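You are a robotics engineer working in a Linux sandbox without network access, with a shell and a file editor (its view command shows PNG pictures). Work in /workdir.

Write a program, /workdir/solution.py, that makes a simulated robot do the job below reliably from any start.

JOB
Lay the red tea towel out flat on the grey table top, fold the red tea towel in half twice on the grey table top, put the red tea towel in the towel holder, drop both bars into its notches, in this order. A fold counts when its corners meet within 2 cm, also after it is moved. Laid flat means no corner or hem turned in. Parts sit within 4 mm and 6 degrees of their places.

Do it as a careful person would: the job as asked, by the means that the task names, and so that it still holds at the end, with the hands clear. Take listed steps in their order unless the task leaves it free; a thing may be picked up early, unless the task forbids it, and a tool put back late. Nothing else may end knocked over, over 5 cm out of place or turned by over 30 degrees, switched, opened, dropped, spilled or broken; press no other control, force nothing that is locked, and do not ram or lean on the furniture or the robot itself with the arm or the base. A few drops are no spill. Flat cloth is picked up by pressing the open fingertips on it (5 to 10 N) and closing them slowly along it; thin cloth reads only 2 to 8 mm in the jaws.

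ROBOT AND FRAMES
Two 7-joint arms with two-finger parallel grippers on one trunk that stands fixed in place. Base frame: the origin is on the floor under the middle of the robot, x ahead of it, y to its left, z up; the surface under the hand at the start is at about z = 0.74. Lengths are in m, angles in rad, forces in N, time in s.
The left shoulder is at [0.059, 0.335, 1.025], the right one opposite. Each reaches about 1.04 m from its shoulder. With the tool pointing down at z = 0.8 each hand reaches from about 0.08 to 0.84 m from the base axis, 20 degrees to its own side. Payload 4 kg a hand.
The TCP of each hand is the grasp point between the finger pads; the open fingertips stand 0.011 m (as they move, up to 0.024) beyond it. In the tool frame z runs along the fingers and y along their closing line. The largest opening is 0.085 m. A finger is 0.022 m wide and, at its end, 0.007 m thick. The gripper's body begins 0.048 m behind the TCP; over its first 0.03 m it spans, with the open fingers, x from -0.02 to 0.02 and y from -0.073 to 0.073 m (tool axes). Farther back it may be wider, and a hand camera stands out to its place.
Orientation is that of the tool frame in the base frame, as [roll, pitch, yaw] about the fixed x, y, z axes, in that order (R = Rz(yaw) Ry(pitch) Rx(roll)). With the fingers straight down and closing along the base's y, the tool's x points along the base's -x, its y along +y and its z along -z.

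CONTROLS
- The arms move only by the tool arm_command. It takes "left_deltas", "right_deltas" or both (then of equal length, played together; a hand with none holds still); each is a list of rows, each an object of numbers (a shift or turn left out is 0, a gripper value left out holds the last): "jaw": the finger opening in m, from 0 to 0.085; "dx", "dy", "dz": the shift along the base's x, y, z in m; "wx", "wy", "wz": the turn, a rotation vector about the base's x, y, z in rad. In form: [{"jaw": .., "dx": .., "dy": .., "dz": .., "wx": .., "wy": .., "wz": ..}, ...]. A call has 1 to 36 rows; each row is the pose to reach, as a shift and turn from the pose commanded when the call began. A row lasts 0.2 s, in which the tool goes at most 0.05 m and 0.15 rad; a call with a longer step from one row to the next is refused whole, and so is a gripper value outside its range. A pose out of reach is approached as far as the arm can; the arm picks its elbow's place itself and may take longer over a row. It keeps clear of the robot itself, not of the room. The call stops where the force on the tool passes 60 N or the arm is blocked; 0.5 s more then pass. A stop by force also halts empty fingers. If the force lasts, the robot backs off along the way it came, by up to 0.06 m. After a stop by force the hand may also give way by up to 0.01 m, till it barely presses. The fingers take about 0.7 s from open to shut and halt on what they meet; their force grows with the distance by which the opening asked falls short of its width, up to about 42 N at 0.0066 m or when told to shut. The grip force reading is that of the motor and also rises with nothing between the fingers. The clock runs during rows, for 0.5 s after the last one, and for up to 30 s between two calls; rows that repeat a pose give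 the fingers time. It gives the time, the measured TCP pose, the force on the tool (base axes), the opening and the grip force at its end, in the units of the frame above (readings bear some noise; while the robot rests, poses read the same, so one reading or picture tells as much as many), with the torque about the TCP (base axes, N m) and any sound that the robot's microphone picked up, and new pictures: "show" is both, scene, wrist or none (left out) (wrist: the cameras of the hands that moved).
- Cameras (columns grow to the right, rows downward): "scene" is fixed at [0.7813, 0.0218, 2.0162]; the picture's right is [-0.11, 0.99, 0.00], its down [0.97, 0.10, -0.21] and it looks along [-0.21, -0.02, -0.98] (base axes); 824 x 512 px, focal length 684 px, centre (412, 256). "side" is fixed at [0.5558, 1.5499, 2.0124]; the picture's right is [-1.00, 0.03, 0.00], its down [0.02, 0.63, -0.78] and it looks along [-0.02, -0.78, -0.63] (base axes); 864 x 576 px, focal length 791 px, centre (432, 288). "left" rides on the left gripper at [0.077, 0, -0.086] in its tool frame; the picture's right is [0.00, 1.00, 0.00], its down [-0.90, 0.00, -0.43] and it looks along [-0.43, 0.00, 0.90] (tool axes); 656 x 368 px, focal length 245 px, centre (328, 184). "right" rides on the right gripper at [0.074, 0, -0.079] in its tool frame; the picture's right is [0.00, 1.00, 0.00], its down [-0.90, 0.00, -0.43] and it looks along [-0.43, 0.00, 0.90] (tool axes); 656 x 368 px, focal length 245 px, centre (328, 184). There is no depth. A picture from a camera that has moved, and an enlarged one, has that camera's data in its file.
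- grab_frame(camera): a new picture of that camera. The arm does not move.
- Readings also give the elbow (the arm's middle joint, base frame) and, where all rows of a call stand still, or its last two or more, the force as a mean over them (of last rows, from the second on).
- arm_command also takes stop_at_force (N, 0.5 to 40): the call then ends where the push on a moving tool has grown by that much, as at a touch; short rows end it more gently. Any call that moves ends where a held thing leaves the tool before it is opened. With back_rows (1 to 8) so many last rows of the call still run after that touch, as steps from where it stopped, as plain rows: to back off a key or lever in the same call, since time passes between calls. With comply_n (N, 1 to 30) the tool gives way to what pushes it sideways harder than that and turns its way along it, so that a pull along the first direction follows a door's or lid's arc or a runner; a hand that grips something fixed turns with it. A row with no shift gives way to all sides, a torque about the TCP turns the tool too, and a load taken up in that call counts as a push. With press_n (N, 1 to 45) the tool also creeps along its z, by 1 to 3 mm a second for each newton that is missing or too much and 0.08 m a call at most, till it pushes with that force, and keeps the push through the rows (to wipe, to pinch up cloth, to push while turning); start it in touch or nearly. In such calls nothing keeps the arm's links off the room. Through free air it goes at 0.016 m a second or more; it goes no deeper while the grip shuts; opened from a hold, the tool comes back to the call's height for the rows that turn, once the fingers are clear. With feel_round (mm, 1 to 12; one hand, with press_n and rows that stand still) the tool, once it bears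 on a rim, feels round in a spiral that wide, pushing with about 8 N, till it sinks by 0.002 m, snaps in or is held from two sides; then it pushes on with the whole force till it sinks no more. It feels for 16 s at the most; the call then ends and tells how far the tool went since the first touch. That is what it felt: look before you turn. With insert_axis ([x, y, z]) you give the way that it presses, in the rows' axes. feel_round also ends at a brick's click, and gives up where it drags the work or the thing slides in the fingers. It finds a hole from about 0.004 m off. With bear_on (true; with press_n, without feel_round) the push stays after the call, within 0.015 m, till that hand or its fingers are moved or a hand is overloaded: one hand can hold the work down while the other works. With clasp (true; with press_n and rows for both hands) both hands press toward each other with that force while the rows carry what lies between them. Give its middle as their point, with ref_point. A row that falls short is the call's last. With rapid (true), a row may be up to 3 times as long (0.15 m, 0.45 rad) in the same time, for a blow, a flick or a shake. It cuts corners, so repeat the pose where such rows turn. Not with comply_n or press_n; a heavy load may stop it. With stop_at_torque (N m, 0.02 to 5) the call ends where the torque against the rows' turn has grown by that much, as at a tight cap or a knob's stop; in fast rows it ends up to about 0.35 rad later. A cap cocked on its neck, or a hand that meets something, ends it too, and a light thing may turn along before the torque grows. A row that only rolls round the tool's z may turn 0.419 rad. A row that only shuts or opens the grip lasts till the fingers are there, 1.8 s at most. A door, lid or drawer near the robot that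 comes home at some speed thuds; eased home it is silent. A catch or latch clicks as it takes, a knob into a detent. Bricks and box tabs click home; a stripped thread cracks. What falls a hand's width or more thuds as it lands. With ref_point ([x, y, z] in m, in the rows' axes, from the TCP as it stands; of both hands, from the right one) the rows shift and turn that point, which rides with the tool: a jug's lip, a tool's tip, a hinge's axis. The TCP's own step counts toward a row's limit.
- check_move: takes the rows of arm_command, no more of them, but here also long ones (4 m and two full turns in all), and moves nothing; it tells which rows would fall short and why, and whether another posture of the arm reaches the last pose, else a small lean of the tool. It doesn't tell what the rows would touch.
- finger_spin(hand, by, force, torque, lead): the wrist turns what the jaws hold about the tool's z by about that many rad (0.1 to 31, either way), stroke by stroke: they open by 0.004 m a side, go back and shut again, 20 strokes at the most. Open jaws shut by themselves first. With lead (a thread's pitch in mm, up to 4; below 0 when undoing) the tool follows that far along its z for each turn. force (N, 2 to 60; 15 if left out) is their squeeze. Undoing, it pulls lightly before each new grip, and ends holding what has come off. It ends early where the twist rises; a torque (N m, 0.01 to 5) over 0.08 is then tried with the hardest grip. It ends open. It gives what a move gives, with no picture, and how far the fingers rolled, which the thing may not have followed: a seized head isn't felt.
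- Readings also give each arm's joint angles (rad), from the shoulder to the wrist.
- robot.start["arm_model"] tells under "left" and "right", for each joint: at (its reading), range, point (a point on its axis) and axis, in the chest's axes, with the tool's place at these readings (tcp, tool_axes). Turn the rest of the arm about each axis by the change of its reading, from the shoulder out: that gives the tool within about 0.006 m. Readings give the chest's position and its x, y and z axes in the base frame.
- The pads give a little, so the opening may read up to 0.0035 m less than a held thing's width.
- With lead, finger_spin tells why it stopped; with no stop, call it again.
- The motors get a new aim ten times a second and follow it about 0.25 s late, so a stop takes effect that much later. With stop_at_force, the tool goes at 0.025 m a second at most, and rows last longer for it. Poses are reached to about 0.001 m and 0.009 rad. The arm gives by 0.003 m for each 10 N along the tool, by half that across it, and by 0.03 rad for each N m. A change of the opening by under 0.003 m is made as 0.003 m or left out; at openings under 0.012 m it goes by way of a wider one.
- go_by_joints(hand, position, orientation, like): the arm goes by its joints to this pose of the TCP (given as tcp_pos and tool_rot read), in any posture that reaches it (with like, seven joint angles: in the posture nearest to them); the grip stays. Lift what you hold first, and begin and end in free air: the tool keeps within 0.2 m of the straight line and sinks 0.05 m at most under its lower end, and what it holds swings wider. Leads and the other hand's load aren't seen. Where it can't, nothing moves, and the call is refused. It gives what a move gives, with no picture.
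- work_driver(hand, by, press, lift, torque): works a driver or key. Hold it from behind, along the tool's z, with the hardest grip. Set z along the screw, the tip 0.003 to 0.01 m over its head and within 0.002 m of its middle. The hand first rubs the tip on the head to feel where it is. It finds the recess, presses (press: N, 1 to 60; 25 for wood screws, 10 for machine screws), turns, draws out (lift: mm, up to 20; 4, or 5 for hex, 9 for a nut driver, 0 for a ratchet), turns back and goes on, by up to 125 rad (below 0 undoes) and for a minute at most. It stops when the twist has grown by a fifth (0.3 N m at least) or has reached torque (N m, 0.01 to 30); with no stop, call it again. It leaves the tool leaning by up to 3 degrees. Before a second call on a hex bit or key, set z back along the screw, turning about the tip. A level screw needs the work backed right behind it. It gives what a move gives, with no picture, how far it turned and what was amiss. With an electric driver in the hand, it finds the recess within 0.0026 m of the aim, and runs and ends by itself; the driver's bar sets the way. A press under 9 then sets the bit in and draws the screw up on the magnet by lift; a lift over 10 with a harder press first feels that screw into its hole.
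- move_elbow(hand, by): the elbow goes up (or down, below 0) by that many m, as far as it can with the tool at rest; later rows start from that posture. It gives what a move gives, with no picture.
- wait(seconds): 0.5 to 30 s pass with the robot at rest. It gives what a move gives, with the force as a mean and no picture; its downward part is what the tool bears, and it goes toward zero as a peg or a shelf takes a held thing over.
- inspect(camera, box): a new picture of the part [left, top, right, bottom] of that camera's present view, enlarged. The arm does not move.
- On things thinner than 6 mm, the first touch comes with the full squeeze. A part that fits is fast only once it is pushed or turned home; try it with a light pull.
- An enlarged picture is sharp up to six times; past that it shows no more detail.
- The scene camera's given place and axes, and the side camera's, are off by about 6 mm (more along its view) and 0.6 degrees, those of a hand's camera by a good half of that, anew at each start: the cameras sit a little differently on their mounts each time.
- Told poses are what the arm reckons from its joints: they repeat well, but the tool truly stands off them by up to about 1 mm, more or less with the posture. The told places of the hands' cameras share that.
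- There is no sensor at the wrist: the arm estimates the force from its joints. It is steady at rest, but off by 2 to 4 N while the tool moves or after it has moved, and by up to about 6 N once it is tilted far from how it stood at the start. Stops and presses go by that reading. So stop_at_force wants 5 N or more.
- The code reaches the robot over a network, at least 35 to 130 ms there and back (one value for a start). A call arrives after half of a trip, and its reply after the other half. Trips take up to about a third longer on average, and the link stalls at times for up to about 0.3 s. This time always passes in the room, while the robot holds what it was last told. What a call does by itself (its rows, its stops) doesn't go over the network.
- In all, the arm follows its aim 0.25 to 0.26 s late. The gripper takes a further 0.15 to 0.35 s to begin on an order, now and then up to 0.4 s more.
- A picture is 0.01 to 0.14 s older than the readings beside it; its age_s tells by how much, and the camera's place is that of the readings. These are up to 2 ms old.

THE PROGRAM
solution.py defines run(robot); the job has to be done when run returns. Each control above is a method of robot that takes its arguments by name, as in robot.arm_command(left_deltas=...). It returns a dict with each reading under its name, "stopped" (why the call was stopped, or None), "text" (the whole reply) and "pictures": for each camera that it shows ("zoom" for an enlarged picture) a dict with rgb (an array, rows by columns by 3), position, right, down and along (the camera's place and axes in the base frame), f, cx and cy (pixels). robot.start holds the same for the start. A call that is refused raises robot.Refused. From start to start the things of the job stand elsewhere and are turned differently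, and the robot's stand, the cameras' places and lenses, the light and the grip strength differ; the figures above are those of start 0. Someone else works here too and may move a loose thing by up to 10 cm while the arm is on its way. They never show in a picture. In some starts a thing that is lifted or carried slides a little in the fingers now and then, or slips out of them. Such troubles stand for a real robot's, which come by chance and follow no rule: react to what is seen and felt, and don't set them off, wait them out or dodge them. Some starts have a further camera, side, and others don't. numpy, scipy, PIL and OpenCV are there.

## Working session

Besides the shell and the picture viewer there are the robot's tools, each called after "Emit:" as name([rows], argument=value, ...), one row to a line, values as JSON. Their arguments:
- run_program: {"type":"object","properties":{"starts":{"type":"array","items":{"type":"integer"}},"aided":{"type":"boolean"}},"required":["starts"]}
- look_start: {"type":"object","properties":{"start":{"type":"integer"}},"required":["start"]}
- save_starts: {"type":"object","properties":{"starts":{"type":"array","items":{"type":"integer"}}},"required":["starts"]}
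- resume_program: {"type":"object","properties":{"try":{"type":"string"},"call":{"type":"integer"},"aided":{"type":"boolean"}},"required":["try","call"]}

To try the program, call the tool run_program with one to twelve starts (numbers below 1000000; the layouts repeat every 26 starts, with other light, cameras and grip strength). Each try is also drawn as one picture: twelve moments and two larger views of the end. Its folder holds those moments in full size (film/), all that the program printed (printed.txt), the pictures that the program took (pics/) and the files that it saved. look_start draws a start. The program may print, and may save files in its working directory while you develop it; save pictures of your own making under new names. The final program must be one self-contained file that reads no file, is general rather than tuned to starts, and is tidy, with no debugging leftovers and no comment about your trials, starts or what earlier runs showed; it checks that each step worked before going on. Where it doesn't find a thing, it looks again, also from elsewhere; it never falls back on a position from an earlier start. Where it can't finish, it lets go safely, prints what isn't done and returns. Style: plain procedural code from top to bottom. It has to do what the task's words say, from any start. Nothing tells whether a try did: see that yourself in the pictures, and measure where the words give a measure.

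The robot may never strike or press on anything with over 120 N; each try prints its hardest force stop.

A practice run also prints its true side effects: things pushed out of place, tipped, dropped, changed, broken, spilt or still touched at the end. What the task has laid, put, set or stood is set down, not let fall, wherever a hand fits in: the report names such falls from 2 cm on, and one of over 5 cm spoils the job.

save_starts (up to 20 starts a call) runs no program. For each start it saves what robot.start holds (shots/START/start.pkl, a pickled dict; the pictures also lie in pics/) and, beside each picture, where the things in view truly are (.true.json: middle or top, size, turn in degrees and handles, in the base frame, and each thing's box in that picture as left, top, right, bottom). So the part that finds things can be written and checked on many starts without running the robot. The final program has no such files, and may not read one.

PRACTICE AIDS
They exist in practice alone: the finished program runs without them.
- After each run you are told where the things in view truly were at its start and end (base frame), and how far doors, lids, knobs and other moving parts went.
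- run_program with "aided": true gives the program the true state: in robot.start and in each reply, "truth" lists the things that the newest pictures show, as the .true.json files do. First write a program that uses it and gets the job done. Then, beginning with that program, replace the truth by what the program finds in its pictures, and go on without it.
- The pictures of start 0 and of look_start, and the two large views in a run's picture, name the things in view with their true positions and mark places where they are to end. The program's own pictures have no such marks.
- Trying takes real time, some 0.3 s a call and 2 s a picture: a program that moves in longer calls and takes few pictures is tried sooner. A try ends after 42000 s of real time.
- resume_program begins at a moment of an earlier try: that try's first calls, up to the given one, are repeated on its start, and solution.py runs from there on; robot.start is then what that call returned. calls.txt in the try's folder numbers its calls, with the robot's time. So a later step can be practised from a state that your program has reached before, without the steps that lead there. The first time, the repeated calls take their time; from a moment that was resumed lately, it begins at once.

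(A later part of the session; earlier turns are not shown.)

```bash
cd /workdir; cat core.py
```

```text
import math

import cv2
import numpy as np
from scipy import ndimage, optimize
from scipy.spatial.transform import Rotation

HANDS = ("left", "right")
OTHER = {"left": "right", "right": "left"}
SIDE = {"left": 1.0, "right": -1.0}
SHOULDER = {"left": np.array([0.06, 0.333, 1.025]), "right": np.array([0.06, -0.333, 1.025])}
UPPER_ARM, FOREARM, WRIST_TO_TIP, TCP_TO_TIP = 0.4208, 0.3143, 0.3335, 0.024
HAND_BALLS = np.array([[0, -0.02, -0.02, 0.02], [0, 0.02, -0.02, 0.02], [0, -0.045, -0.075, 0.027], [0, 0.045, -0.075, 0.027],
                       [0, 0, -0.12, 0.04], [0, 0, -0.17, 0.042], [0, 0, -0.22, 0.045], [0, 0, -0.275, 0.046], [0.076, 0, -0.12, 0.023],
                       [0.047, -0.025, -0.18, 0.026], [0.047, 0.025, -0.18, 0.026], [-0.046, 0, -0.128, 0.027]])
CAMERA = np.array([0.076, 0.0, -0.107])
DOWN = np.diag([-1.0, 1.0, -1.0])
UP = np.array([0.0, 0.0, 1.0])
TOP = 0.74
LONG, SHORT = 0.50, 0.345
HOLDER, RIM, NOTCH_AT, NOTCH_FLOOR = np.array([0.252, 0.332]), 0.029, 0.07, 0.046
BAR, SHAFT, CAP, CARRY = 0.28, 0.014, 0.022, 0.09
EVERYWHERE = (np.array([0.15, -1.1]), np.array([1.15, 0.7]))
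S = {"mount": {hand: np.zeros(6) for hand in HANDS}, "calibrated": False}


class Trouble(Exception):
    """The job cannot go on."""


class Retry(Exception):
    """A step went wrong and has to begin again with a new look."""


# ---------------------------------------------------------------- geometry

def norm(v):
    return float(np.linalg.norm(v))


def unit(v):
    v = np.asarray(v, float)
    return v / (norm(v) + 1e-12)


def along(angle):
    return np.array([np.cos(angle), np.sin(angle)])


def heading(v):
    return math.atan2(v[1], v[0])


def across(v):
    return np.array([-v[1], v[0]])


def wrap(angle, period=2 * math.pi):
    return (angle + period / 2) % period - period / 2


def at(xy, height):
    """The point that lies so high over the table top."""
    return np.array([xy[0], xy[1], TOP + height])


def turn(vector):
    return Rotation.from_rotvec(vector).as_matrix()


def turn_vector(matrix):
    return Rotation.from_matrix(matrix).as_rotvec()


def tool_axes(yaw, lean):
    """Fingers down, turned by yaw (0: camera toward the robot), then leant so that they point along lean."""
    return turn([lean[1], -lean[0], 0.0]) @ turn([0.0, 0.0, yaw]) @ DOWN


# ---------------------------------------------------------------- reach

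def posture(hand, tip, axes):
    """Shoulder-to-wrist distance, wrist bend and the elbow's place, with the elbow up."""
    z = axes[:, 2]
    wrist = tip - WRIST_TO_TIP * z - SHOULDER[hand]
    span = norm(wrist)
    rise = math.acos(np.clip((UPPER_ARM ** 2 + span ** 2 - FOREARM ** 2) / (2 * UPPER_ARM * span), -1, 1))
    out = wrist / span
    elbow = UPPER_ARM * (math.cos(rise) * out + math.sin(rise) * unit(UP - out[2] * out))
    return span, math.acos(np.clip(unit(wrist - elbow) @ z, -1, 1)), SHOULDER[hand] + elbow


def clearance(states):
    """The least gap between the two hands and arms."""
    balls = []
    for hand in HANDS:
        tip, axes = states[hand]["tip"], tool_axes(states[hand]["yaw"], states[hand]["lean"])
        elbow = posture(hand, tip, axes)[2]
        arm = np.vstack([np.linspace(tip - WRIST_TO_TIP * axes[:, 2], elbow, 7), np.linspace(elbow, SHOULDER[hand], 8)])
        balls.append((np.vstack([tip + HAND_BALLS[:, :3] @ axes.T, arm]), np.r_[HAND_BALLS[:, 3], [0.048] * len(arm)]))
    (p, r), (q, s) = balls
    return float(np.min(np.linalg.norm(p[:, None] - q, axis=2) - r[:, None] - s))


def reach_lean(hand, tip, lean=(0.0, 0.0), way=None, most=1.6):
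    """The lean nearest to the wished one, changed along way, with which the arm reaches tip; None if none does."""
    outward = unit((tip - SHOULDER[hand])[:2])
    way = outward if way is None else way * np.sign(way @ outward + 1e-9)
    lean = np.asarray(lean, float)
    sign = -1.0 if posture(hand, tip, tool_axes(0.0, lean))[0] < 0.275 else 1.0
    for extra in np.arange(0.0, most, 0.02):
        span, bend, _ = posture(hand, tip, tool_axes(0.0, lean + sign * extra * way))
        if 0.275 <= span <= 0.712 and bend <= 1.9:
            return lean + sign * extra * way
    return None


def yaw_room(hand, tip, yaw):
    """How far the last joint stays from its ends."""
    return math.pi - abs(yaw - heading(tip - SHOULDER[hand]) - math.pi)


def pick_yaw(hand, tip, closing, near=None, then=()):
    """A yaw that shuts the fingers along closing and leaves room for the later (tip, turn) pairs."""
    near = S[hand]["yaw"] if near is None else near
    first = wrap(heading(closing) - math.pi / 2, math.pi)

    def cost(yaw):
        room = min([yaw_room(hand, tip, yaw)] + [yaw_room(hand, p, yaw + by) for p, by in then])
        return abs(yaw - near) + 40 * max(0.0, 0.3 - room)

    return min((first + k * math.pi for k in range(-1, 4)), key=cost)


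# ---------------------------------------------------------------- moving

def note(reply, zoomed=None):
    """Keeps the newest readings, and corrects the hand cameras' pictures by what is known of their mounts."""
    if "left_tcp_pos" in reply:
        S["now"] = reply
    pics = reply.get("pictures") or {}
    for name, hand in (("left", "left"), ("right", "right"), ("zoom", zoomed)):
        if name in pics and hand in HANDS:
            pics[name] = {**remounted(pics[name], S["mount"][hand]), "jaw": width(hand)}
    if "truth" in reply:
        S["truth"] = reply["truth"]
    return reply


def tool_pose(hand):
    now = S["now"]
    return np.array(now[hand + "_tcp_pos"], float), Rotation.from_euler("xyz", now[hand + "_tool_rot"]).as_matrix()


def tip_of(hand):
    tcp, axes = tool_pose(hand)
    return tcp + TCP_TO_TIP * axes[:, 2]


def width(hand):
    return S["now"][hand + "_width"]


def holds(hand):
    return S[hand]["jaw"] == 0.0 and width(hand) > 0.0005


def read_hand(hand):
    """Takes the hand's place, yaw and lean from the readings; the yaw's winding comes from the last joint."""
    axes = tool_pose(hand)[1]
    lean = unit(axes[:2, 2]) * math.acos(np.clip(-axes[2, 2], -1, 1))
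    yaw = heading(tool_axes(0.0, lean).T @ axes[:, 1] * [-1, 1, 1]) - math.pi / 2
    about = heading(tip_of(hand) - SHOULDER[hand]) + math.pi - SIDE[hand] * S["now"][hand + "_joint angles"][6]
    about = S[hand]["yaw"] if hand in S else about
    S[hand] = {"tip": tip_of(hand), "yaw": about + wrap(yaw - about), "lean": lean, "jaw": S.get(hand, {}).get("jaw")}


def play(paths, **options):
    """Plays lists of hand states, one for each row, in as many calls as it takes."""
    count = len(next(iter(paths.values())))
    gaps = [clearance({h: paths[h][i] if h in paths else S[h] for h in HANDS}) for i in range(count)]
    if min(gaps) < 0.03: log("   tight", min(gaps), int(np.argmin(gaps)), count)
    if min(gaps) < min(0.005, clearance(S) - 0.002):
        raise Retry("the hands would meet")
    size = math.ceil(count / math.ceil(count / 36))
    for first in range(0, count, size):
        rows = {}
        for hand, path in paths.items():
            tcp, axes = tool_pose(hand)
            rows[hand + "_deltas"] = []
            for state in path[first:first + size]:
                aim = tool_axes(state["yaw"], state["lean"])
                step = np.r_[state["tip"] - TCP_TO_TIP * aim[:, 2] - tcp, turn_vector(aim @ axes.T)]
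                row = dict(zip(("dx", "dy", "dz", "wx", "wy", "wz"), map(float, step)))
                if state["jaw"] is not None:
                    row["jaw"] = float(state["jaw"])
                rows[hand + "_deltas"].append(row)
        last = first + size >= count
        reply = note(S["robot"].arm_command(**rows, **{k: v for k, v in options.items() if last or k != "show"}))
        for hand, path in paths.items():
            S[hand] = dict(path[min(first + size, count) - 1])
            miss = norm(tip_of(hand) - S[hand]["tip"])
            if miss > 0.008 or reply["stopped"]:
                log("   off", hand, round(miss, 4), (reply["stopped"] or "")[:60], [x[:80] for x in reply["text"].split("\n") if "short" in x])
            read_hand(hand)
        if reply["stopped"] and "stop_at_force" in options and "left the tool" not in reply["stopped"]:
            break
        if reply["stopped"]:
            raise Retry(reply["stopped"])
    return reply


def between(hand, a, b, part):
    state = {k: a[k] + (b[k] - a[k]) * part for k in ("tip", "yaw", "lean")}
    lean = reach_lean(hand, state["tip"], state["lean"])
    state["lean"] = state["lean"] if lean is None else lean
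    state["jaw"] = b["jaw"]
    return state


def row_load(a, b, speed):
    """The step from one hand state to the next, as a part of what one row may hold."""
    ra, rb = tool_axes(a["yaw"], a["lean"]), tool_axes(b["yaw"], b["lean"])
    shift = norm(b["tip"] - a["tip"] - TCP_TO_TIP * (rb[:, 2] - ra[:, 2]))
    return max(shift / (0.2 * speed), norm(turn_vector(rb @ ra.T)) / 0.14)


def move(goals, speed=0.23, hold=0, **options):
    """Moves the hands together through their lists of goals (tip, yaw, lean, jaw; what is left out stays)."""
    goals = {h: g if isinstance(g, list) else [g] for h, g in goals.items()}
    ends = {h: dict(S[h]) for h in goals}
    paths = {h: [dict(S[h])] for h in goals}
    for leg in range(max(len(g) for g in goals.values())):
        starts = ends
        ends = {h: {**starts[h], **(g[leg] if leg < len(g) else {})} for h, g in goals.items()}
        for end in ends.values():
            end["tip"], end["lean"] = np.asarray(end["tip"], float), np.asarray(end["lean"], float)
        parts = np.linspace(0.0, 1.0, 13)
        fine = {h: [paths[h][-1]] + [between(h, starts[h], ends[h], p) for p in parts[1:]] for h in goals}
        loads = np.max([[row_load(a, b, speed) for a, b in zip(f, f[1:])] for f in fine.values()], axis=0)
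        total = np.r_[0.0, np.cumsum(loads + 1e-6)]
        for place in np.interp(np.linspace(0.0, total[-1], math.ceil(total[-1]) + 1)[1:], total, range(13)):
            i = min(int(place), 11)
            for h, f in fine.items():
                state = {k: f[i][k] + (f[i + 1][k] - f[i][k]) * (place - i) for k in ("tip", "yaw", "lean")}
                paths[h].append({**state, "jaw": ends[h]["jaw"]})
    return play({h: p[1:] + [p[-1]] * hold for h, p in paths.items()}, **options)


# ---------------------------------------------------------------- seeing

def project(pic, points):
    d = np.asarray(points, float) - pic["position"]
    depth = np.maximum(d @ pic["along"], 1e-6)
    return np.stack([pic["cx"] + pic["f"] * (d @ pic["right"]) / depth, pic["cy"] + pic["f"] * (d @ pic["down"]) / depth], -1)


def on_plane(pic, pixels, z):
    px = np.asarray(pixels, float)
    ray = pic["along"] + ((px[..., :1] - pic["cx"]) * pic["right"] + (px[..., 1:] - pic["cy"]) * pic["down"]) / pic["f"]
    return pic["position"] + ray * (z - pic["position"][2]) / ray[..., 2:]


def remounted(pic, fix):
    """The picture with its camera shifted and turned a little, both in the camera's own axes."""
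    axes = np.array([pic["right"], pic["down"], pic["along"]], float)
    return {**pic, "position": pic["position"] + fix[:3] @ axes, **dict(zip(("right", "down", "along"), turn(fix[3:]) @ axes))}


def grab(camera):
    return note(S["robot"].grab_frame(camera=camera))["pictures"][camera]


def enlarged(hand, pic, points):
    """A new, enlarged picture of the part of pic that holds the points."""
    px, size = project(pic, points), pic["rgb"].shape[1::-1]
    box = np.r_[np.clip(px.min(0), 0, np.subtract(size, 60)), np.clip(px.max(0), 60, size)]
    return note(S["robot"].inspect(camera=hand, box=[int(v) for v in box]), hand)["pictures"]["zoom"]


def over(hand, xy, yaw, height, ahead=0.17):
    """The goal at which the hand's camera is so high over the table and sees xy a little ahead, leaning round it for reach."""
    outward = unit(xy - SHOULDER[hand][:2])
    for angle in sorted(np.arange(-0.5, 0.9, 0.02), key=abs):
        axes = tool_axes(yaw, angle * outward)
        ray = axes @ [-ahead, 0.0, 1.0]
        tip = at(xy, 0.0) + ray * height / ray[2] - axes @ CAMERA
        span, bend, _ = posture(hand, tip, axes)
        if 0.28 <= span <= 0.708 and bend <= 1.88:
            return {"tip": tip, "yaw": yaw, "lean": angle * outward}
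    raise Retry("a place to be looked at is out of reach")


def look(goals):
    """Moves the hands to their goals and gives their cameras' pictures."""
    reply = move(goals, hold=1, show="wrist")
    return {h: reply["pictures"][h] if h in reply["pictures"] else grab(h) for h in goals}


def disc(radius):
    return cv2.getStructuringElement(cv2.MORPH_ELLIPSE, (2 * radius + 1, 2 * radius + 1))


def sample(pic, points):
    """The picture's colours at a grid of points, and which of them it shows clear of the hand's own fingers."""
    px = (project(pic, points) - 0.5).astype(np.float32)
    rows, cols = pic["rgb"].shape[:2]
    shown = (px[..., 0] > 0) & (px[..., 0] < cols - 1) & (px[..., 1] > 0) & (px[..., 1] < rows - 1)
    if "jaw" in pic:
        u, v = np.abs(px[..., 0] - pic["cx"]) / pic["f"], (px[..., 1] - pic["cy"]) / pic["f"]
        gap = 4.0 * pic["jaw"]
        shown &= (v < 0.11) | (u > 0.12 + gap + 1.25 * (v - 0.11)) | ((u < gap - 0.05) & (v < 0.55))
    return cv2.remap(np.asarray(pic["rgb"], np.float32), px[..., 0], px[..., 1], cv2.INTER_LINEAR), shown


def from_above(pic, low, high, height, cell):
    """The picture redrawn on a level plane (rows along x, columns along y), and where it has something to show."""
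    x, y = np.meshgrid(np.arange(low[0], high[0], cell), np.arange(low[1], high[1], cell), indexing="ij")
    return sample(pic, np.stack([x, y, np.full_like(x, TOP + height)], -1))


def tints(rgb, shown):
    """Redness, yellowness and brightness as logarithms, each against the grey of the table."""
    r, g, b = np.moveaxis(np.log(rgb + 6.0), -1, 0)
    red, yellow, light = r - g, g - b, g
    grey = shown & (red < 0.24) & (yellow < 0.3) & (light > np.percentile(light[shown], 90) - 0.7)
    if grey.sum() < 50:
        grey = shown
    return [c - np.median(c[grey]) for c in (red, yellow, light)]


def cloth_view(pics, low, high, height=0.002, cell=0.001):
    """The towel seen from above in one or more pictures: its mask, its outline, and where nothing is known."""
    best = None
    for pic in pics:
        rgb, shown = from_above(pic, low, high, height, cell)
        if shown.sum() < 500:
            continue
        red, yellow, light = tints(cv2.GaussianBlur(rgb, (0, 0), 0.8), shown)
        dark = ((light < -0.8) & (red < 0.25)).astype(np.uint8)
        dark = cv2.dilate(cv2.morphologyEx(dark, cv2.MORPH_OPEN, disc(9)), disc(5))
        x, y = np.ogrid[low[0]:high[0]:cell, low[1]:high[1]:cell]
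        range_ = np.sqrt((x - pic["position"][0]) ** 2 + (y - pic["position"][1]) ** 2 + (pic["position"][2] - TOP) ** 2)
        layer = np.dstack([np.where(shown & (dark == 0), 1.0 / range_, 0.0), red, yellow, light, rgb])
        best = layer if best is None else np.where(layer[..., :1] > best[..., :1], layer, best)
    if best is None:
        return None
    known, red, yellow, light = best[..., 0] > 0, best[..., 1], best[..., 2], best[..., 3]
    strong = (known & (red > 0.5) & (yellow < 0.3 * red)).astype(np.uint8)
    strong = cv2.morphologyEx(strong, cv2.MORPH_OPEN, disc(2))
    pale = known & (red > 0.085) & (yellow < 0.6 * red + 0.06) & (cv2.dilate(strong, disc(13)) > 0)
    mask = cv2.morphologyEx(((strong > 0) | pale).astype(np.uint8), cv2.MORPH_OPEN, disc(1))
    mask = cv2.morphologyEx(np.pad(mask, 14), cv2.MORPH_CLOSE, disc(13))[14:-14, 14:-14].copy()
    contours = cv2.findContours(mask, cv2.RETR_EXTERNAL, cv2.CHAIN_APPROX_NONE)[0]
    contour = max(contours, key=cv2.contourArea, default=None)
    if contour is None or cv2.contourArea(contour) * cell ** 2 < 0.0006:
        return None
    mask = cv2.drawContours(np.zeros_like(mask), [contour], -1, 1, -1)
    cells = contour[:, 0, ::-1]
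    edge = cv2.erode(np.pad(known, 1).astype(np.uint8), disc(5))[1:-1, 1:-1][cells[:, 0], cells[:, 1]] > 0
    ring = ndimage.gaussian_filter1d(cells * cell + low, 1.5, axis=0, mode="wrap")
    run = np.r_[0.0, np.cumsum(np.linalg.norm(np.diff(ring, axis=0), axis=1))]
    even = np.arange(0.0, run[-1], 0.001)
    outline = np.stack([np.interp(even, run, ring[:, k]) for k in (0, 1)], -1)
    free = np.interp(even, run, edge.astype(float)) > 0.99
    if np.sum(outline[:, 0] * np.roll(outline[:, 1], -1) - outline[:, 1] * np.roll(outline[:, 0], -1)) < 0:
        outline, free = outline[::-1], free[::-1]
    return {"mask": mask, "known": known, "outline": outline, "free": free, "low": np.array(low), "cell": cell, "rgb": best[..., 4:],
            "red": red, "area": mask.sum() * cell ** 2, "middle": np.array(ndimage.center_of_mass(mask)) * cell + low}


def fit_line(points):
    """A point, the direction from the first point to the last, and the scatter about the line."""
    middle = points.mean(0)
    way = np.linalg.svd(points - middle, full_matrices=False)[2][0]
    way = way * np.sign(way @ (points[-1] - points[0]) + 1e-12)
    return middle, way, float(np.std((points - middle) @ across(way)))


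def crossing(p, u, q, v):
    return p + u * ((q - p) @ across(v)) / (u @ across(v) + 1e-12)


def straight_run(view, index, step):
    """How many outline points on from index, in the sense of step, stay on one straight line."""
    line = view["outline"]
    points = line[(index + step * np.arange(8, min(640, len(line) // 2))) % len(line)]
    run = 0
    for n in range(12, len(points), 4):
        chord = unit(points[n] - points[0])
        if np.abs((points[:n] - points[0]) @ across(chord)).max() > 0.003 + 0.000018 * n:
            break
        run = n
    return run + 8


def weave_match(view, xy, way, radius=0.033):
    """How the checks round xy run: the size of the number tells how plainly, its real part how well along and across way."""
    i, j = np.round((xy - view["low"]) / view["cell"]).astype(int)
    r = int(radius / view["cell"])
    box = np.s_[max(i - r, 0):max(i + r, 2), max(j - r, 0):max(j + r, 2)]
    inside = cv2.erode(view["mask"] & view["known"], disc(3))[box]
    if inside.sum() < 200:
        return 0j
    dx, dy = np.gradient(cv2.GaussianBlur(view["red"][box], (0, 0), 1.5))
    weight = (dx ** 2 + dy ** 2) * inside
    return np.sum(weight * np.exp(4j * (np.arctan2(dy, dx) - heading(way)))) / (weight.sum() + 1e-9)


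def find_tips(view):
    """The pointed places of the outline, each with its two edges and whether it is a flat corner of the towel."""
    line, count = view["outline"], len(view["outline"])
    ahead, behind = np.roll(line, -22, 0) - line, line - np.roll(line, 22, 0)
    bend = np.arctan2(behind[:, 0] * ahead[:, 1] - behind[:, 1] * ahead[:, 0], np.sum(ahead * behind, 1))
    tips = []
    for i in np.flatnonzero((bend > 0.7) & (bend == ndimage.maximum_filter1d(bend, 41, mode="wrap"))):
        if not view["free"][(i + np.arange(-20, 21)) % count].all():
            continue
        runs = [straight_run(view, i, s) for s in (1, -1)]
        (p, u, su), (q, v, sv) = (fit_line(line[(i + s * np.arange(8, np.clip(n - 10, 50, 80))) % count]) for s, n in zip((1, -1), runs))
        angle = math.acos(np.clip(u @ v, -1, 1))
        point = crossing(p, u, q, v) if 0.9 < angle < 2.3 else line[i]
        blunt = float(np.min(np.linalg.norm(line - point, axis=1)))
        point = point if blunt < 0.012 else line[i]
        inward = unit(unit(p - line[i]) + unit(q - line[i]))
        weave = weave_match(view, point + 0.05 * inward, along(heading(inward) + math.pi / 4))
        around = point + 0.08 * along(np.linspace(0.0, 2 * math.pi, 72, endpoint=False)).T
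        bulk = 4 * np.mean(ndimage.map_coordinates(view["mask"], ((around - view["low"]) / view["cell"]).T, order=0))
        tips.append({"point": point, "inward": inward, "edges": (u, v), "angle": angle, "blunt": blunt, "weave": weave.real, "plain": abs(weave), "bulk": bulk,
                     "runs": [n * 0.001 for n in runs], "ends": [line[(i + s * n) % count] for s, n in zip((1, -1), runs)],
                     "clean": abs(angle - math.pi / 2) < 0.27 and blunt < 0.01 and max(su, sv) < 0.0017 and weave.real > 0.42})
    return tips
```

```bash
cd /workdir; cat cloth.py
```

```text
# ---------------------------------------------------------------- handling cloth

def finger_short(jaw):
    """How far the open fingertips stay behind the place of the shut ones."""
    return 0.013 * (jaw / 0.085) ** 2.3


def level_lean(hand, xy, yaw):
    """A lean about the closing line that reaches xy, so that both fingertips meet the table together."""
    return reach_lean(hand, at(xy, 0.0), way=along(yaw), most=0.5)


def level_yaw(hand, xy, closing, **choice):
    """The yaw for a pinch along closing, turned as little as the reach asks."""
    for by in sorted(np.arange(-1.5, 1.51, 0.1), key=abs):
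        yaw = pick_yaw(hand, at(xy, 0.0), along(heading(closing) + by), **choice)
        if level_lean(hand, xy, yaw) is not None:
            return yaw
    return pick_yaw(hand, at(xy, 0.0), across(xy - SHOULDER[hand][:2]), **choice)


def side_yaw(hand):
    """The yaw at which the hand's camera stands toward the other hand."""
    return math.pi - SIDE[hand] * math.pi / 2


def zone_view(pics, height=0.002):
    table = S["table"]
    return cloth_view(pics, np.array([table["near"] - 0.03, table["middle"] - 0.42]), np.array([table["far"], table["left"] + 0.03]), height)


def survey_pictures(x=None):
    """Looks at the free part of the table with both hands' cameras."""
    table = S["table"]
    x = table["front"] + 0.13 if x is None else x
    return list(look({h: {**over(h, np.array([x, table["middle"] + SIDE[h] * 0.16]), side_yaw(h), 0.47), "jaw": 0.085} for h in HANDS}).values())


def survey():
    pics = survey_pictures()
    view = zone_view(pics)
    show("survey", view, find_tips(view) if view else (), pics=pics); st("survey")
    return view and {**view, "pics": pics}


def close_look(aims):
    """Looks closely at a tip with each hand, (tip, yaw) for each, and gives the tips as seen from there."""
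    pics = look({h: {**over(h, t["point"] + 0.02 * t["inward"], yaw, 0.225, 0.24), "jaw": 0.07} for h, (t, yaw) in aims.items()})
    found = {}
    for hand, (tip, _) in aims.items():
        view = cloth_view([pics[hand]], tip["point"] - 0.14, tip["point"] + 0.14)
        tips = find_tips(view) if view else []
        show("close" + hand[0], view, tips, pics=[pics[hand]])
        tips = [t for t in tips if norm(t["point"] - tip["point"]) < 0.035 and t["inward"] @ tip["inward"] > 0.5]
        if tips:
            found[hand] = min(tips, key=lambda t: norm(t["point"] - tip["point"]))
        elif view is not None and np.min(np.linalg.norm(view["outline"][view["free"]] - tip["point"], axis=1), initial=1.0) < 0.012:
            found[hand] = tip
        else:
            raise Retry("the towel is not where it was")
    return found


def find_mount(pics, xy):
    """The shift and turn of a hand's camera at which its pictures of the spread towel round xy agree best."""
    x, y = np.meshgrid(*(np.arange(c - 0.18, c + 0.18, 0.003) for c in xy), indexing="ij")
    grid = np.stack([x, y, np.full_like(x, TOP + 0.002)], -1)
    doubt, fix = np.array([0.004, 0.004, 0.012, 0.006, 0.006, 0.006]), np.zeros(6)

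    def misfit(fix, blur, shown=None):
        rgb, seen = map(np.array, zip(*(sample(remounted(pic, fix * doubt), grid) for pic in pics)))
        shown = ndimage.binary_erosion(seen, np.ones((1, 4 * blur + 1, 4 * blur + 1))) if shown is None else shown
        red = ndimage.gaussian_filter(np.log((rgb[..., 0] + 6) / (rgb[..., 1] + 6)), (0, blur, blur))
        return (red - (red * shown).sum(0) / np.maximum(shown.sum(0), 1))[shown], shown

    for blur in (4, 4, 4, 3, 3, 2, 2, 1, 1, 1, 1):
        error, shown = misfit(fix, blur)
        slopes = np.array([(misfit(fix + 0.1 * step, blur, shown)[0] - error) / 0.1 for step in np.eye(6)])
        weighted = slopes / (error.var() + error ** 2) / (60 * blur ** 2)
        fix = fix - np.linalg.solve(weighted @ slopes.T + np.eye(6), weighted @ error + fix)
    log("mount", (fix * doubt).round(4).tolist(), float(error.std()))
    return fix * doubt if np.abs(fix).max() < 4 else np.zeros(6)


def calibrate(view):
    """Finds how the hands' cameras sit on their mounts, from pictures of the spread towel at several yaws and heights."""
    spots = {h: view["middle"] + [0.0, SIDE[h] * 0.16] for h in HANDS}
    shots = [look({h: over(h, spots[h], side_yaw(h) + SIDE[h] * by, height, 0.2) for h in HANDS})
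             for by, height in ((0.0, 0.26), (math.pi / 2, 0.3), (math.pi, 0.26), (math.pi, 0.44), (math.pi / 2, 0.44))]
    pickle.dump((shots, view["pics"], spots), open("calib.pkl", "wb"))
    S["mount"] = {h: find_mount([shot[h] for shot in shots] + [pic], spots[h]) for h, pic in zip(HANDS, view["pics"])}
    S["calibrated"] = True


def edge_from(view, origin, way, band=0.03):
    """How far the outline lies from origin along way."""
    line = view["outline"] - origin
    far = line @ way
    far = far[(np.abs(line @ across(way)) < band) & (far > 0)]
    return float(np.median(far)) if len(far) else 0.0


def outline_box(view, way):
    """The rectangle that fits the outline, its length about along way, and how far the outline falls short of it or spills over it."""
    angle = math.radians(cv2.minAreaRect(view["outline"].astype(np.float32))[2])
    way, middle = along(heading(way) + wrap(angle - heading(way), math.pi / 2)), view["middle"]
    for _ in range(3):
        ahead, behind = (edge_from(view, middle, s * way, 0.06) for s in (1, -1))
        length, middle = ahead + behind, middle + way * (ahead - behind) / 2
        cuts = [middle + s * way * 0.33 * length for s in (1, -1)]
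        sides = np.array([[edge_from(view, cut, s * across(way), 0.12 * length) for s in (1, -1)] for cut in cuts])
        cuts = [cut + across(way) * (left - right) / 2 for cut, (left, right) in zip(cuts, sides)]
        middle, way, breadth = np.mean(cuts, 0), unit(cuts[0] - cuts[1]), sides.sum() / 2
    own = (view["outline"] - middle) @ np.array([way, across(way)]).T
    out = np.max(np.abs(own) - [length / 2, breadth / 2], axis=1)
    blunt = [np.min(np.linalg.norm(own - [u * length / 2, v * breadth / 2], axis=1)) for u in (-1, 1) for v in (-1, 1)]
    box = {"middle": middle, "way": way, "length": length, "breadth": breadth, "short": max(-out.min(), 0.7 * max(blunt)), "spill": out.max()}
    log("box", middle, round(math.degrees(heading(way)), 1), *(round(float(box[k]), 4) for k in ("length", "breadth", "short", "spill")), np.array(blunt), np.ptp(own, axis=0), "free", float(view["free"].mean()))
    return box


def measure(view, height):
    """Looks at both ends of the spread towel from close above; gives the rectangle that fits it."""
    box = outline_box(view, [0.0, 1.0])
    by = heading(box["way"]) - math.pi / 2
    pics = look({h: over(h, box["middle"] + SIDE[h] * box["way"] * 0.2, side_yaw(h) + by, 0.27, 0.2) for h in HANDS})
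    pics = view["pics"] + list(pics.values())
    view = zone_view(pics, height)
    if view is None:
        raise Retry("the towel is not where it was")
    show("measure", view, pics=pics); log("gaps", gaps())
    return outline_box(view, box["way"])


def pinch(jobs, push=7, outer=-0.012, leans=None):
    """Presses open fingers down, the outer one so far inside the cloth's edge, and shuts them. A job is (edge, inward, depth, yaw)."""
    goals, paths = {}, {}
    for hand, (edge, inward, depth, yaw) in jobs.items():
        gap = depth - outer
        closing = across(along(yaw)) * np.sign(across(along(yaw)) @ inward)
        xy = edge + inward * depth - closing * gap / 2
        lean = reach_lean(hand, at(xy, 0.0), leans[hand] if leans else (0.0, 0.0), way=along(yaw), most=0.5)
        lean = reach_lean(hand, at(xy, 0.0)) if lean is None else lean
        if lean is None:
            raise Retry("out of reach")
        low = 0.007 - finger_short(gap) + 0.011 * math.sin(norm(lean))
        goals[hand] = [{"tip": at(xy, 0.06), "yaw": yaw, "lean": lean, "jaw": gap}, {"tip": at(xy, 0.018)}, {"tip": at(xy, low)}]
        paths[hand] = [{"jaw": gap * k, "shift": np.r_[closing * gap * (1 - k) / 2, 0.0]} for k in [1.0] * 5 + list(np.linspace(1, 0, 8)[1:]) + [0.0]]
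    move(goals, speed=0.18)
    reply = play({h: [{**S[h], "jaw": row["jaw"], "tip": S[h]["tip"] + row["shift"]} for row in path] for h, path in paths.items()}, press_n=push)
    for h in jobs: jaws(h, "shut")
    st("shut")
    check_hold(*jobs, least=0.001)


def check_hold(*hands, least=0.0005):
    for hand in hands:
        if width(hand) < least:
            raise Retry("the %s hand is empty" % hand)


def let_go(hands=HANDS, jaw=0.04):
    """Opens the hands where they are and lifts them clear."""
    move({h: [{"jaw": jaw}, {}, {}, {}, {"tip": at(S[h]["tip"], max(0.1, S[h]["tip"][2] - TOP))}] for h in hands})


def put_down():
    """Lowers whatever cloth is still held to the table, and lets go."""
    table = S["table"]
    goals = {h: {"tip": at([table["front"] + 0.15, table["middle"] + SIDE[h] * 0.15], 0.05), "lean": (0.0, 0.0)}
             for h in HANDS if holds(h) and S[h]["tip"][2] > TOP + 0.06}
    if len(goals) == 1:
        free = OTHER[next(iter(goals))]
        move({free: {"tip": at([table["front"] + 0.1, table["middle"] + SIDE[free] * 0.25], max(0.2, S[free]["tip"][2] - TOP))}})
    if goals:
        move(goals)
    let_go()


def pull_taut(most):
    """Draws the hands apart along y until the cloth pulls; gives the span."""
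    span = abs(S["left"]["tip"][1] - S["right"]["tip"][1])
    if most > span:
        move({h: {"tip": S[h]["tip"] + [0.0, SIDE[h] * (most - span) / 2, 0.0]} for h in HANDS}, speed=0.025, stop_at_force=5)
    check_hold(*HANDS)
    return norm(tip_of("left") - tip_of("right"))


def pair(x, height, span, y=None, **more):
    """Goals for two hands that hold a line along y."""
    y = S["table"]["middle"] if y is None else y
    return {h: {"tip": at([x, y + SIDE[h] * span / 2], height), **more} for h in HANDS}


def together(*pairs):
    return {h: [p[h] for p in pairs] for h in HANDS}


def tip_yaw(hand, tip):
    """The yaw that pinches a tip so that the cloth will face the other hand at yaw pi, and how far reach turns it aside."""
    middle = heading(at(tip["point"], 0.0) - SHOULDER[hand]) + math.pi
    for by in sorted(np.arange(-3.1, 3.11, 0.1), key=abs):
        yaw = middle + wrap(heading(tip["inward"]) - SIDE[hand] * math.pi / 2 + by - middle)
        if abs(yaw - middle) < math.pi - 0.25 and level_lean(hand, tip["point"], yaw) is not None:
            return yaw, abs(by)
    return middle, math.pi


def take_tip(hand, tip):
    """Pinches a tip of the towel along its middle line."""
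    tip = close_look({hand: (tip, tip_yaw(hand, tip)[0])})[hand]
    pinch({hand: (tip["point"], tip["inward"], 0.038 if tip["clean"] else 0.042, tip_yaw(hand, tip)[0])})


def park(hand, y):
    """The goal where a hand waits while the other one works round y."""
    y = SIDE[hand] * max(SIDE[hand] * y + 0.33, 0.1)
    return {"tip": at([S["table"]["front"] + 0.02, y], 0.25), "lean": (0.0, 0.0), "yaw": math.pi}


def draw_in(span, length, end, low=0.01, y=None):
    """Lets the held cloth hang beyond the table's near edge and draws it in over that edge, until the hands are at x = end."""
    near = S["table"]["near"]
    legs = [pair(x, z, span, y) for x, z in ((near - 0.04, length + 0.04), (near - 0.04, max(0.08, length - 0.13)), (near + 0.04, 0.065),
                                               (near + 0.13, max(low, 0.028)), (end - 0.01, max(low, 0.016)), (end, low))]
    for leg in legs:
        for hand in HANDS:
            leg[hand]["lean"] = (0.0, 0.0)
    move(together(*legs[:2]), speed=0.2); st("over")
    check_hold(*HANDS)
    move(together(*legs[2:]), speed=0.17)
    check_hold(*HANDS); st("laid")


def take_lowest(holder):
    """Hangs the towel from one hand, draws it in over the table's edge and takes its free end with the other hand."""
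    near, middle = S["table"]["near"], S["table"]["middle"]
    taker, side = OTHER[holder], SIDE[holder]
    y = np.clip(0.0, middle - 0.15, middle + 0.15)
    move({holder: [{"tip": at(S[holder]["tip"], 0.2), "lean": (0.0, 0.0)}, {"tip": at([near + 0.12, y], 0.6), "yaw": side_yaw(holder)}],
          taker: park(taker, y)})
    check_hold(holder); st("hang")
    move({holder: [{"tip": at([near - 0.07, y], 0.6)}, {"tip": at([near - 0.07, y], 0.4)}]}, speed=0.2); st("over")
    spot = np.array([near + 0.12, y + side * 0.03])
    reply = move({holder: [{"tip": at([near + 0.1, y + side * 0.03], 0.3)}, {"tip": at([near + 0.43, y + side * 0.15], 0.3)}, {}],
                  taker: [{}, {"yaw": side_yaw(holder), "jaw": 0.06}, over(taker, spot, side_yaw(holder), 0.307)]}, speed=0.2, show="wrist")
    check_hold(holder); st("strip")
    view = zone_view([reply["pictures"][taker]])
    tips = find_tips(view) if view else []
    show("strip", view, tips, pics=[reply["pictures"][taker]])
    if not tips:
        raise Retry("no free end")
    take_tip(taker, max(tips, key=lambda t: norm(t["point"] - S[holder]["tip"][:2]) + 0.04 * t["clean"]))


def stretch(lifter, height, slack, most):
    """Raises both hands with the cloth between them and pulls it taut; gives the span."""
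    hang = pair(S["table"]["near"] + 0.08, height, slack, lean=(0.0, 0.0), yaw=math.pi)
    move({lifter: [{"tip": at(S[lifter]["tip"], 0.08)}, hang[lifter]], OTHER[lifter]: [{}, hang[OTHER[lifter]]]})
    return pull_taut(most) - 0.007


def lay_diagonal(lifter):
    """Lays the towel down doubled along the line between the hands. Gives the hand at which the upper layer's long hem ends."""
    table = S["table"]
    span = stretch(lifter, 0.33, 0.4, 0.6)
    log("diagonal span", span); st("taut")
    end = max(table["near"] + 0.33, 0.62)
    draw_in(span, 0.29, end, 0.045, table["middle"] + 0.015)
    if span < 0.5:
        return None
    pics = [grab(hand) for hand in HANDS]
    view = zone_view(pics)
    spots = [np.array([end - x, table["middle"] + 0.015 + y]) for x in (0.06, 0.1) for y in (-0.1, -0.05, 0.0, 0.05, 0.1)]
    twist = sum(weave_match(view, spot, [0.0, 1.0]) for spot in spots) if view else 0j
    show("twist", view, marks=spots, pics=pics); log("twist", twist)
    return "left" if twist.imag < 0 else "right"


def hand_over(hand):
    """Sets one hand's end of the towel down and lifts that hand."""
    move({hand: {"tip": at(S[hand]["tip"][:2] - [0.0, SIDE[hand] * 0.025], 0.014)}}, speed=0.1)
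    let_go([hand])


def take_peak(hand):
    """Takes the corner of the upper layer that lies on this hand's side; False if no flat corner is there."""
    held = S[OTHER[hand]]["tip"][:2]
    spot = held + [-0.26, SIDE[hand] * 0.39]
    yaw = side_yaw(OTHER[hand])
    pic = look({hand: {**over(hand, spot, yaw, 0.357), "jaw": 0.07}})[hand]
    view = zone_view([pic])
    tips = find_tips(view) if view else []
    show("peak", view, tips, pics=[pic])
    tips = [t for t in tips if norm(t["point"] - spot) < 0.1 and t["angle"] < 2.0 and t["weave"] > 0.3]
    if tips:
        take_tip(hand, max(tips, key=lambda t: norm(t["point"] - held)))
    return bool(tips)


def open_out(view, tips):
    """Finds a diagonal by letting the towel hang, goes on from there to a long hem, and lays the towel down from that."""
    def merit(choice):
        hand, tip = choice
        return (0.5 * tip["clean"] + tip["plain"] - tip["bulk"] + 4 * norm(tip["point"] - view["middle"]) + 1.5 * tip["point"][0]
                - 0.7 * tip_yaw(hand, tip)[1] - norm(tip["point"] - SHOULDER[hand][:2]))

    holder, tip = max(((h, t) for h in HANDS for t in tips), key=merit)
    move({OTHER[holder]: park(OTHER[holder], tip["point"][1])})
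    take_tip(holder, tip)
    for _ in range(3):
        take_lowest(holder)
        keeper = lay_diagonal(OTHER[holder])
        holder = keeper or OTHER[holder]
        hand_over(OTHER[holder])
        if keeper and take_peak(OTHER[holder]):
            span = stretch(OTHER[holder], 0.39, 0.38, LONG)
            log("hem span", span); st("taut")
            draw_in(span, SHORT, S["table"]["front"] + SHORT - 0.015, 0.014)
            break
    let_go()


def long_hems(view, tips):
    """The pairs of corners, the left one first, that a straight long hem joins."""
    pairs = []
    for a, b in zip(tips, tips[1:] + tips[:1]):
        a, b = sorted((a, b), key=lambda t: -t["point"][1])
        way = unit(a["point"] - b["point"])
        hem = np.linspace(a["point"], b["point"], 12)
        straight = all(np.min(np.linalg.norm(view["outline"] - p, axis=1)) < 0.02 for p in hem)
        square = all(1.2 < t["angle"] < 2.05 and t["weave"] > 0.3 for t in (a, b))
        if straight and square and way[1] > 0.75 and LONG - 0.06 < norm(a["point"] - b["point"]) < LONG + 0.025:
            pairs.append((a, b))
    return pairs


def lay_from_hem(ends):
    """Takes a long hem by its corners, lets the towel hang from it, and draws it in over the table's edge."""
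    way = unit(ends[0]["point"] - ends[1]["point"])
    inward = across(way) * np.sign(across(way) @ ends[0]["inward"])
    yaws = {h: side_yaw(h) + heading(way) - math.pi / 2 for h in HANDS}
    tips = close_look({h: (t, yaws[h]) for h, t in zip(HANDS, ends)})
    pinch({h: (t["point"] - SIDE[h] * 0.014 * way, inward, 0.034, yaws[h]) for h, t in tips.items()})
    span = norm(S["left"]["tip"] - S["right"]["tip"])
    hang = pair(S["table"]["near"] + 0.08, SHORT + 0.04, span - 0.004)
    for hand in HANDS:
        hang[hand].update(yaw=side_yaw(hand), lean=(0.0, 0.0))
    move(together({h: {"tip": at(S[h]["tip"], 0.06)} for h in HANDS}, hang))
    check_hold(*HANDS)
    draw_in(span - 0.002, SHORT, S["table"]["front"] + SHORT - 0.02, 0.008)
    if inward[0] > 0:
        move({h: [{"jaw": 0.04, "tip": S[h]["tip"] + [0.018, 0.0, 0.0]}, {}, {}, {}, {"tip": S[h]["tip"] + [0.055, 0.0, 0.0]}] for h in HANDS}, speed=0.08)
    let_go()


def is_flat(box):
    return box["length"] > LONG - 0.016 and box["breadth"] > SHORT - 0.011 and box["short"] < 0.012 and box["spill"] < 0.012


def lay_flat():
    """Works on the towel until it lies flat with its long hems along y; gives the rectangle that fits it."""
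    lays = 0
    for _ in range(P["tries"]):
        try:
            view = survey()
            if view is None:
                raise Trouble("the towel is not found")
            spread = view["area"] / (LONG * SHORT)
            log("spread", spread)
            if spread > 0.8 and not S["calibrated"]:
                calibrate(view)
                continue
            if spread > 0.92 and is_flat(box := measure(view, 0.002)) and lays > 0:
                return box
            tips = find_tips(view)
            hems = long_hems(view, tips)
            log("hems", [(a["point"].round(3).tolist(), b["point"].round(3).tolist()) for a, b in hems])
            if hems and lays < (4 if spread > 0.8 else 1):
                lays += 1
                lay_from_hem(min(hems, key=lambda e: e[0]["point"][0] + e[1]["point"][0]))
            else:
                lays = 0
                open_out(view, tips)
        except Retry as why:
            log("again:", why)
            put_down()
    raise Trouble("the towel does not lie flat")
```

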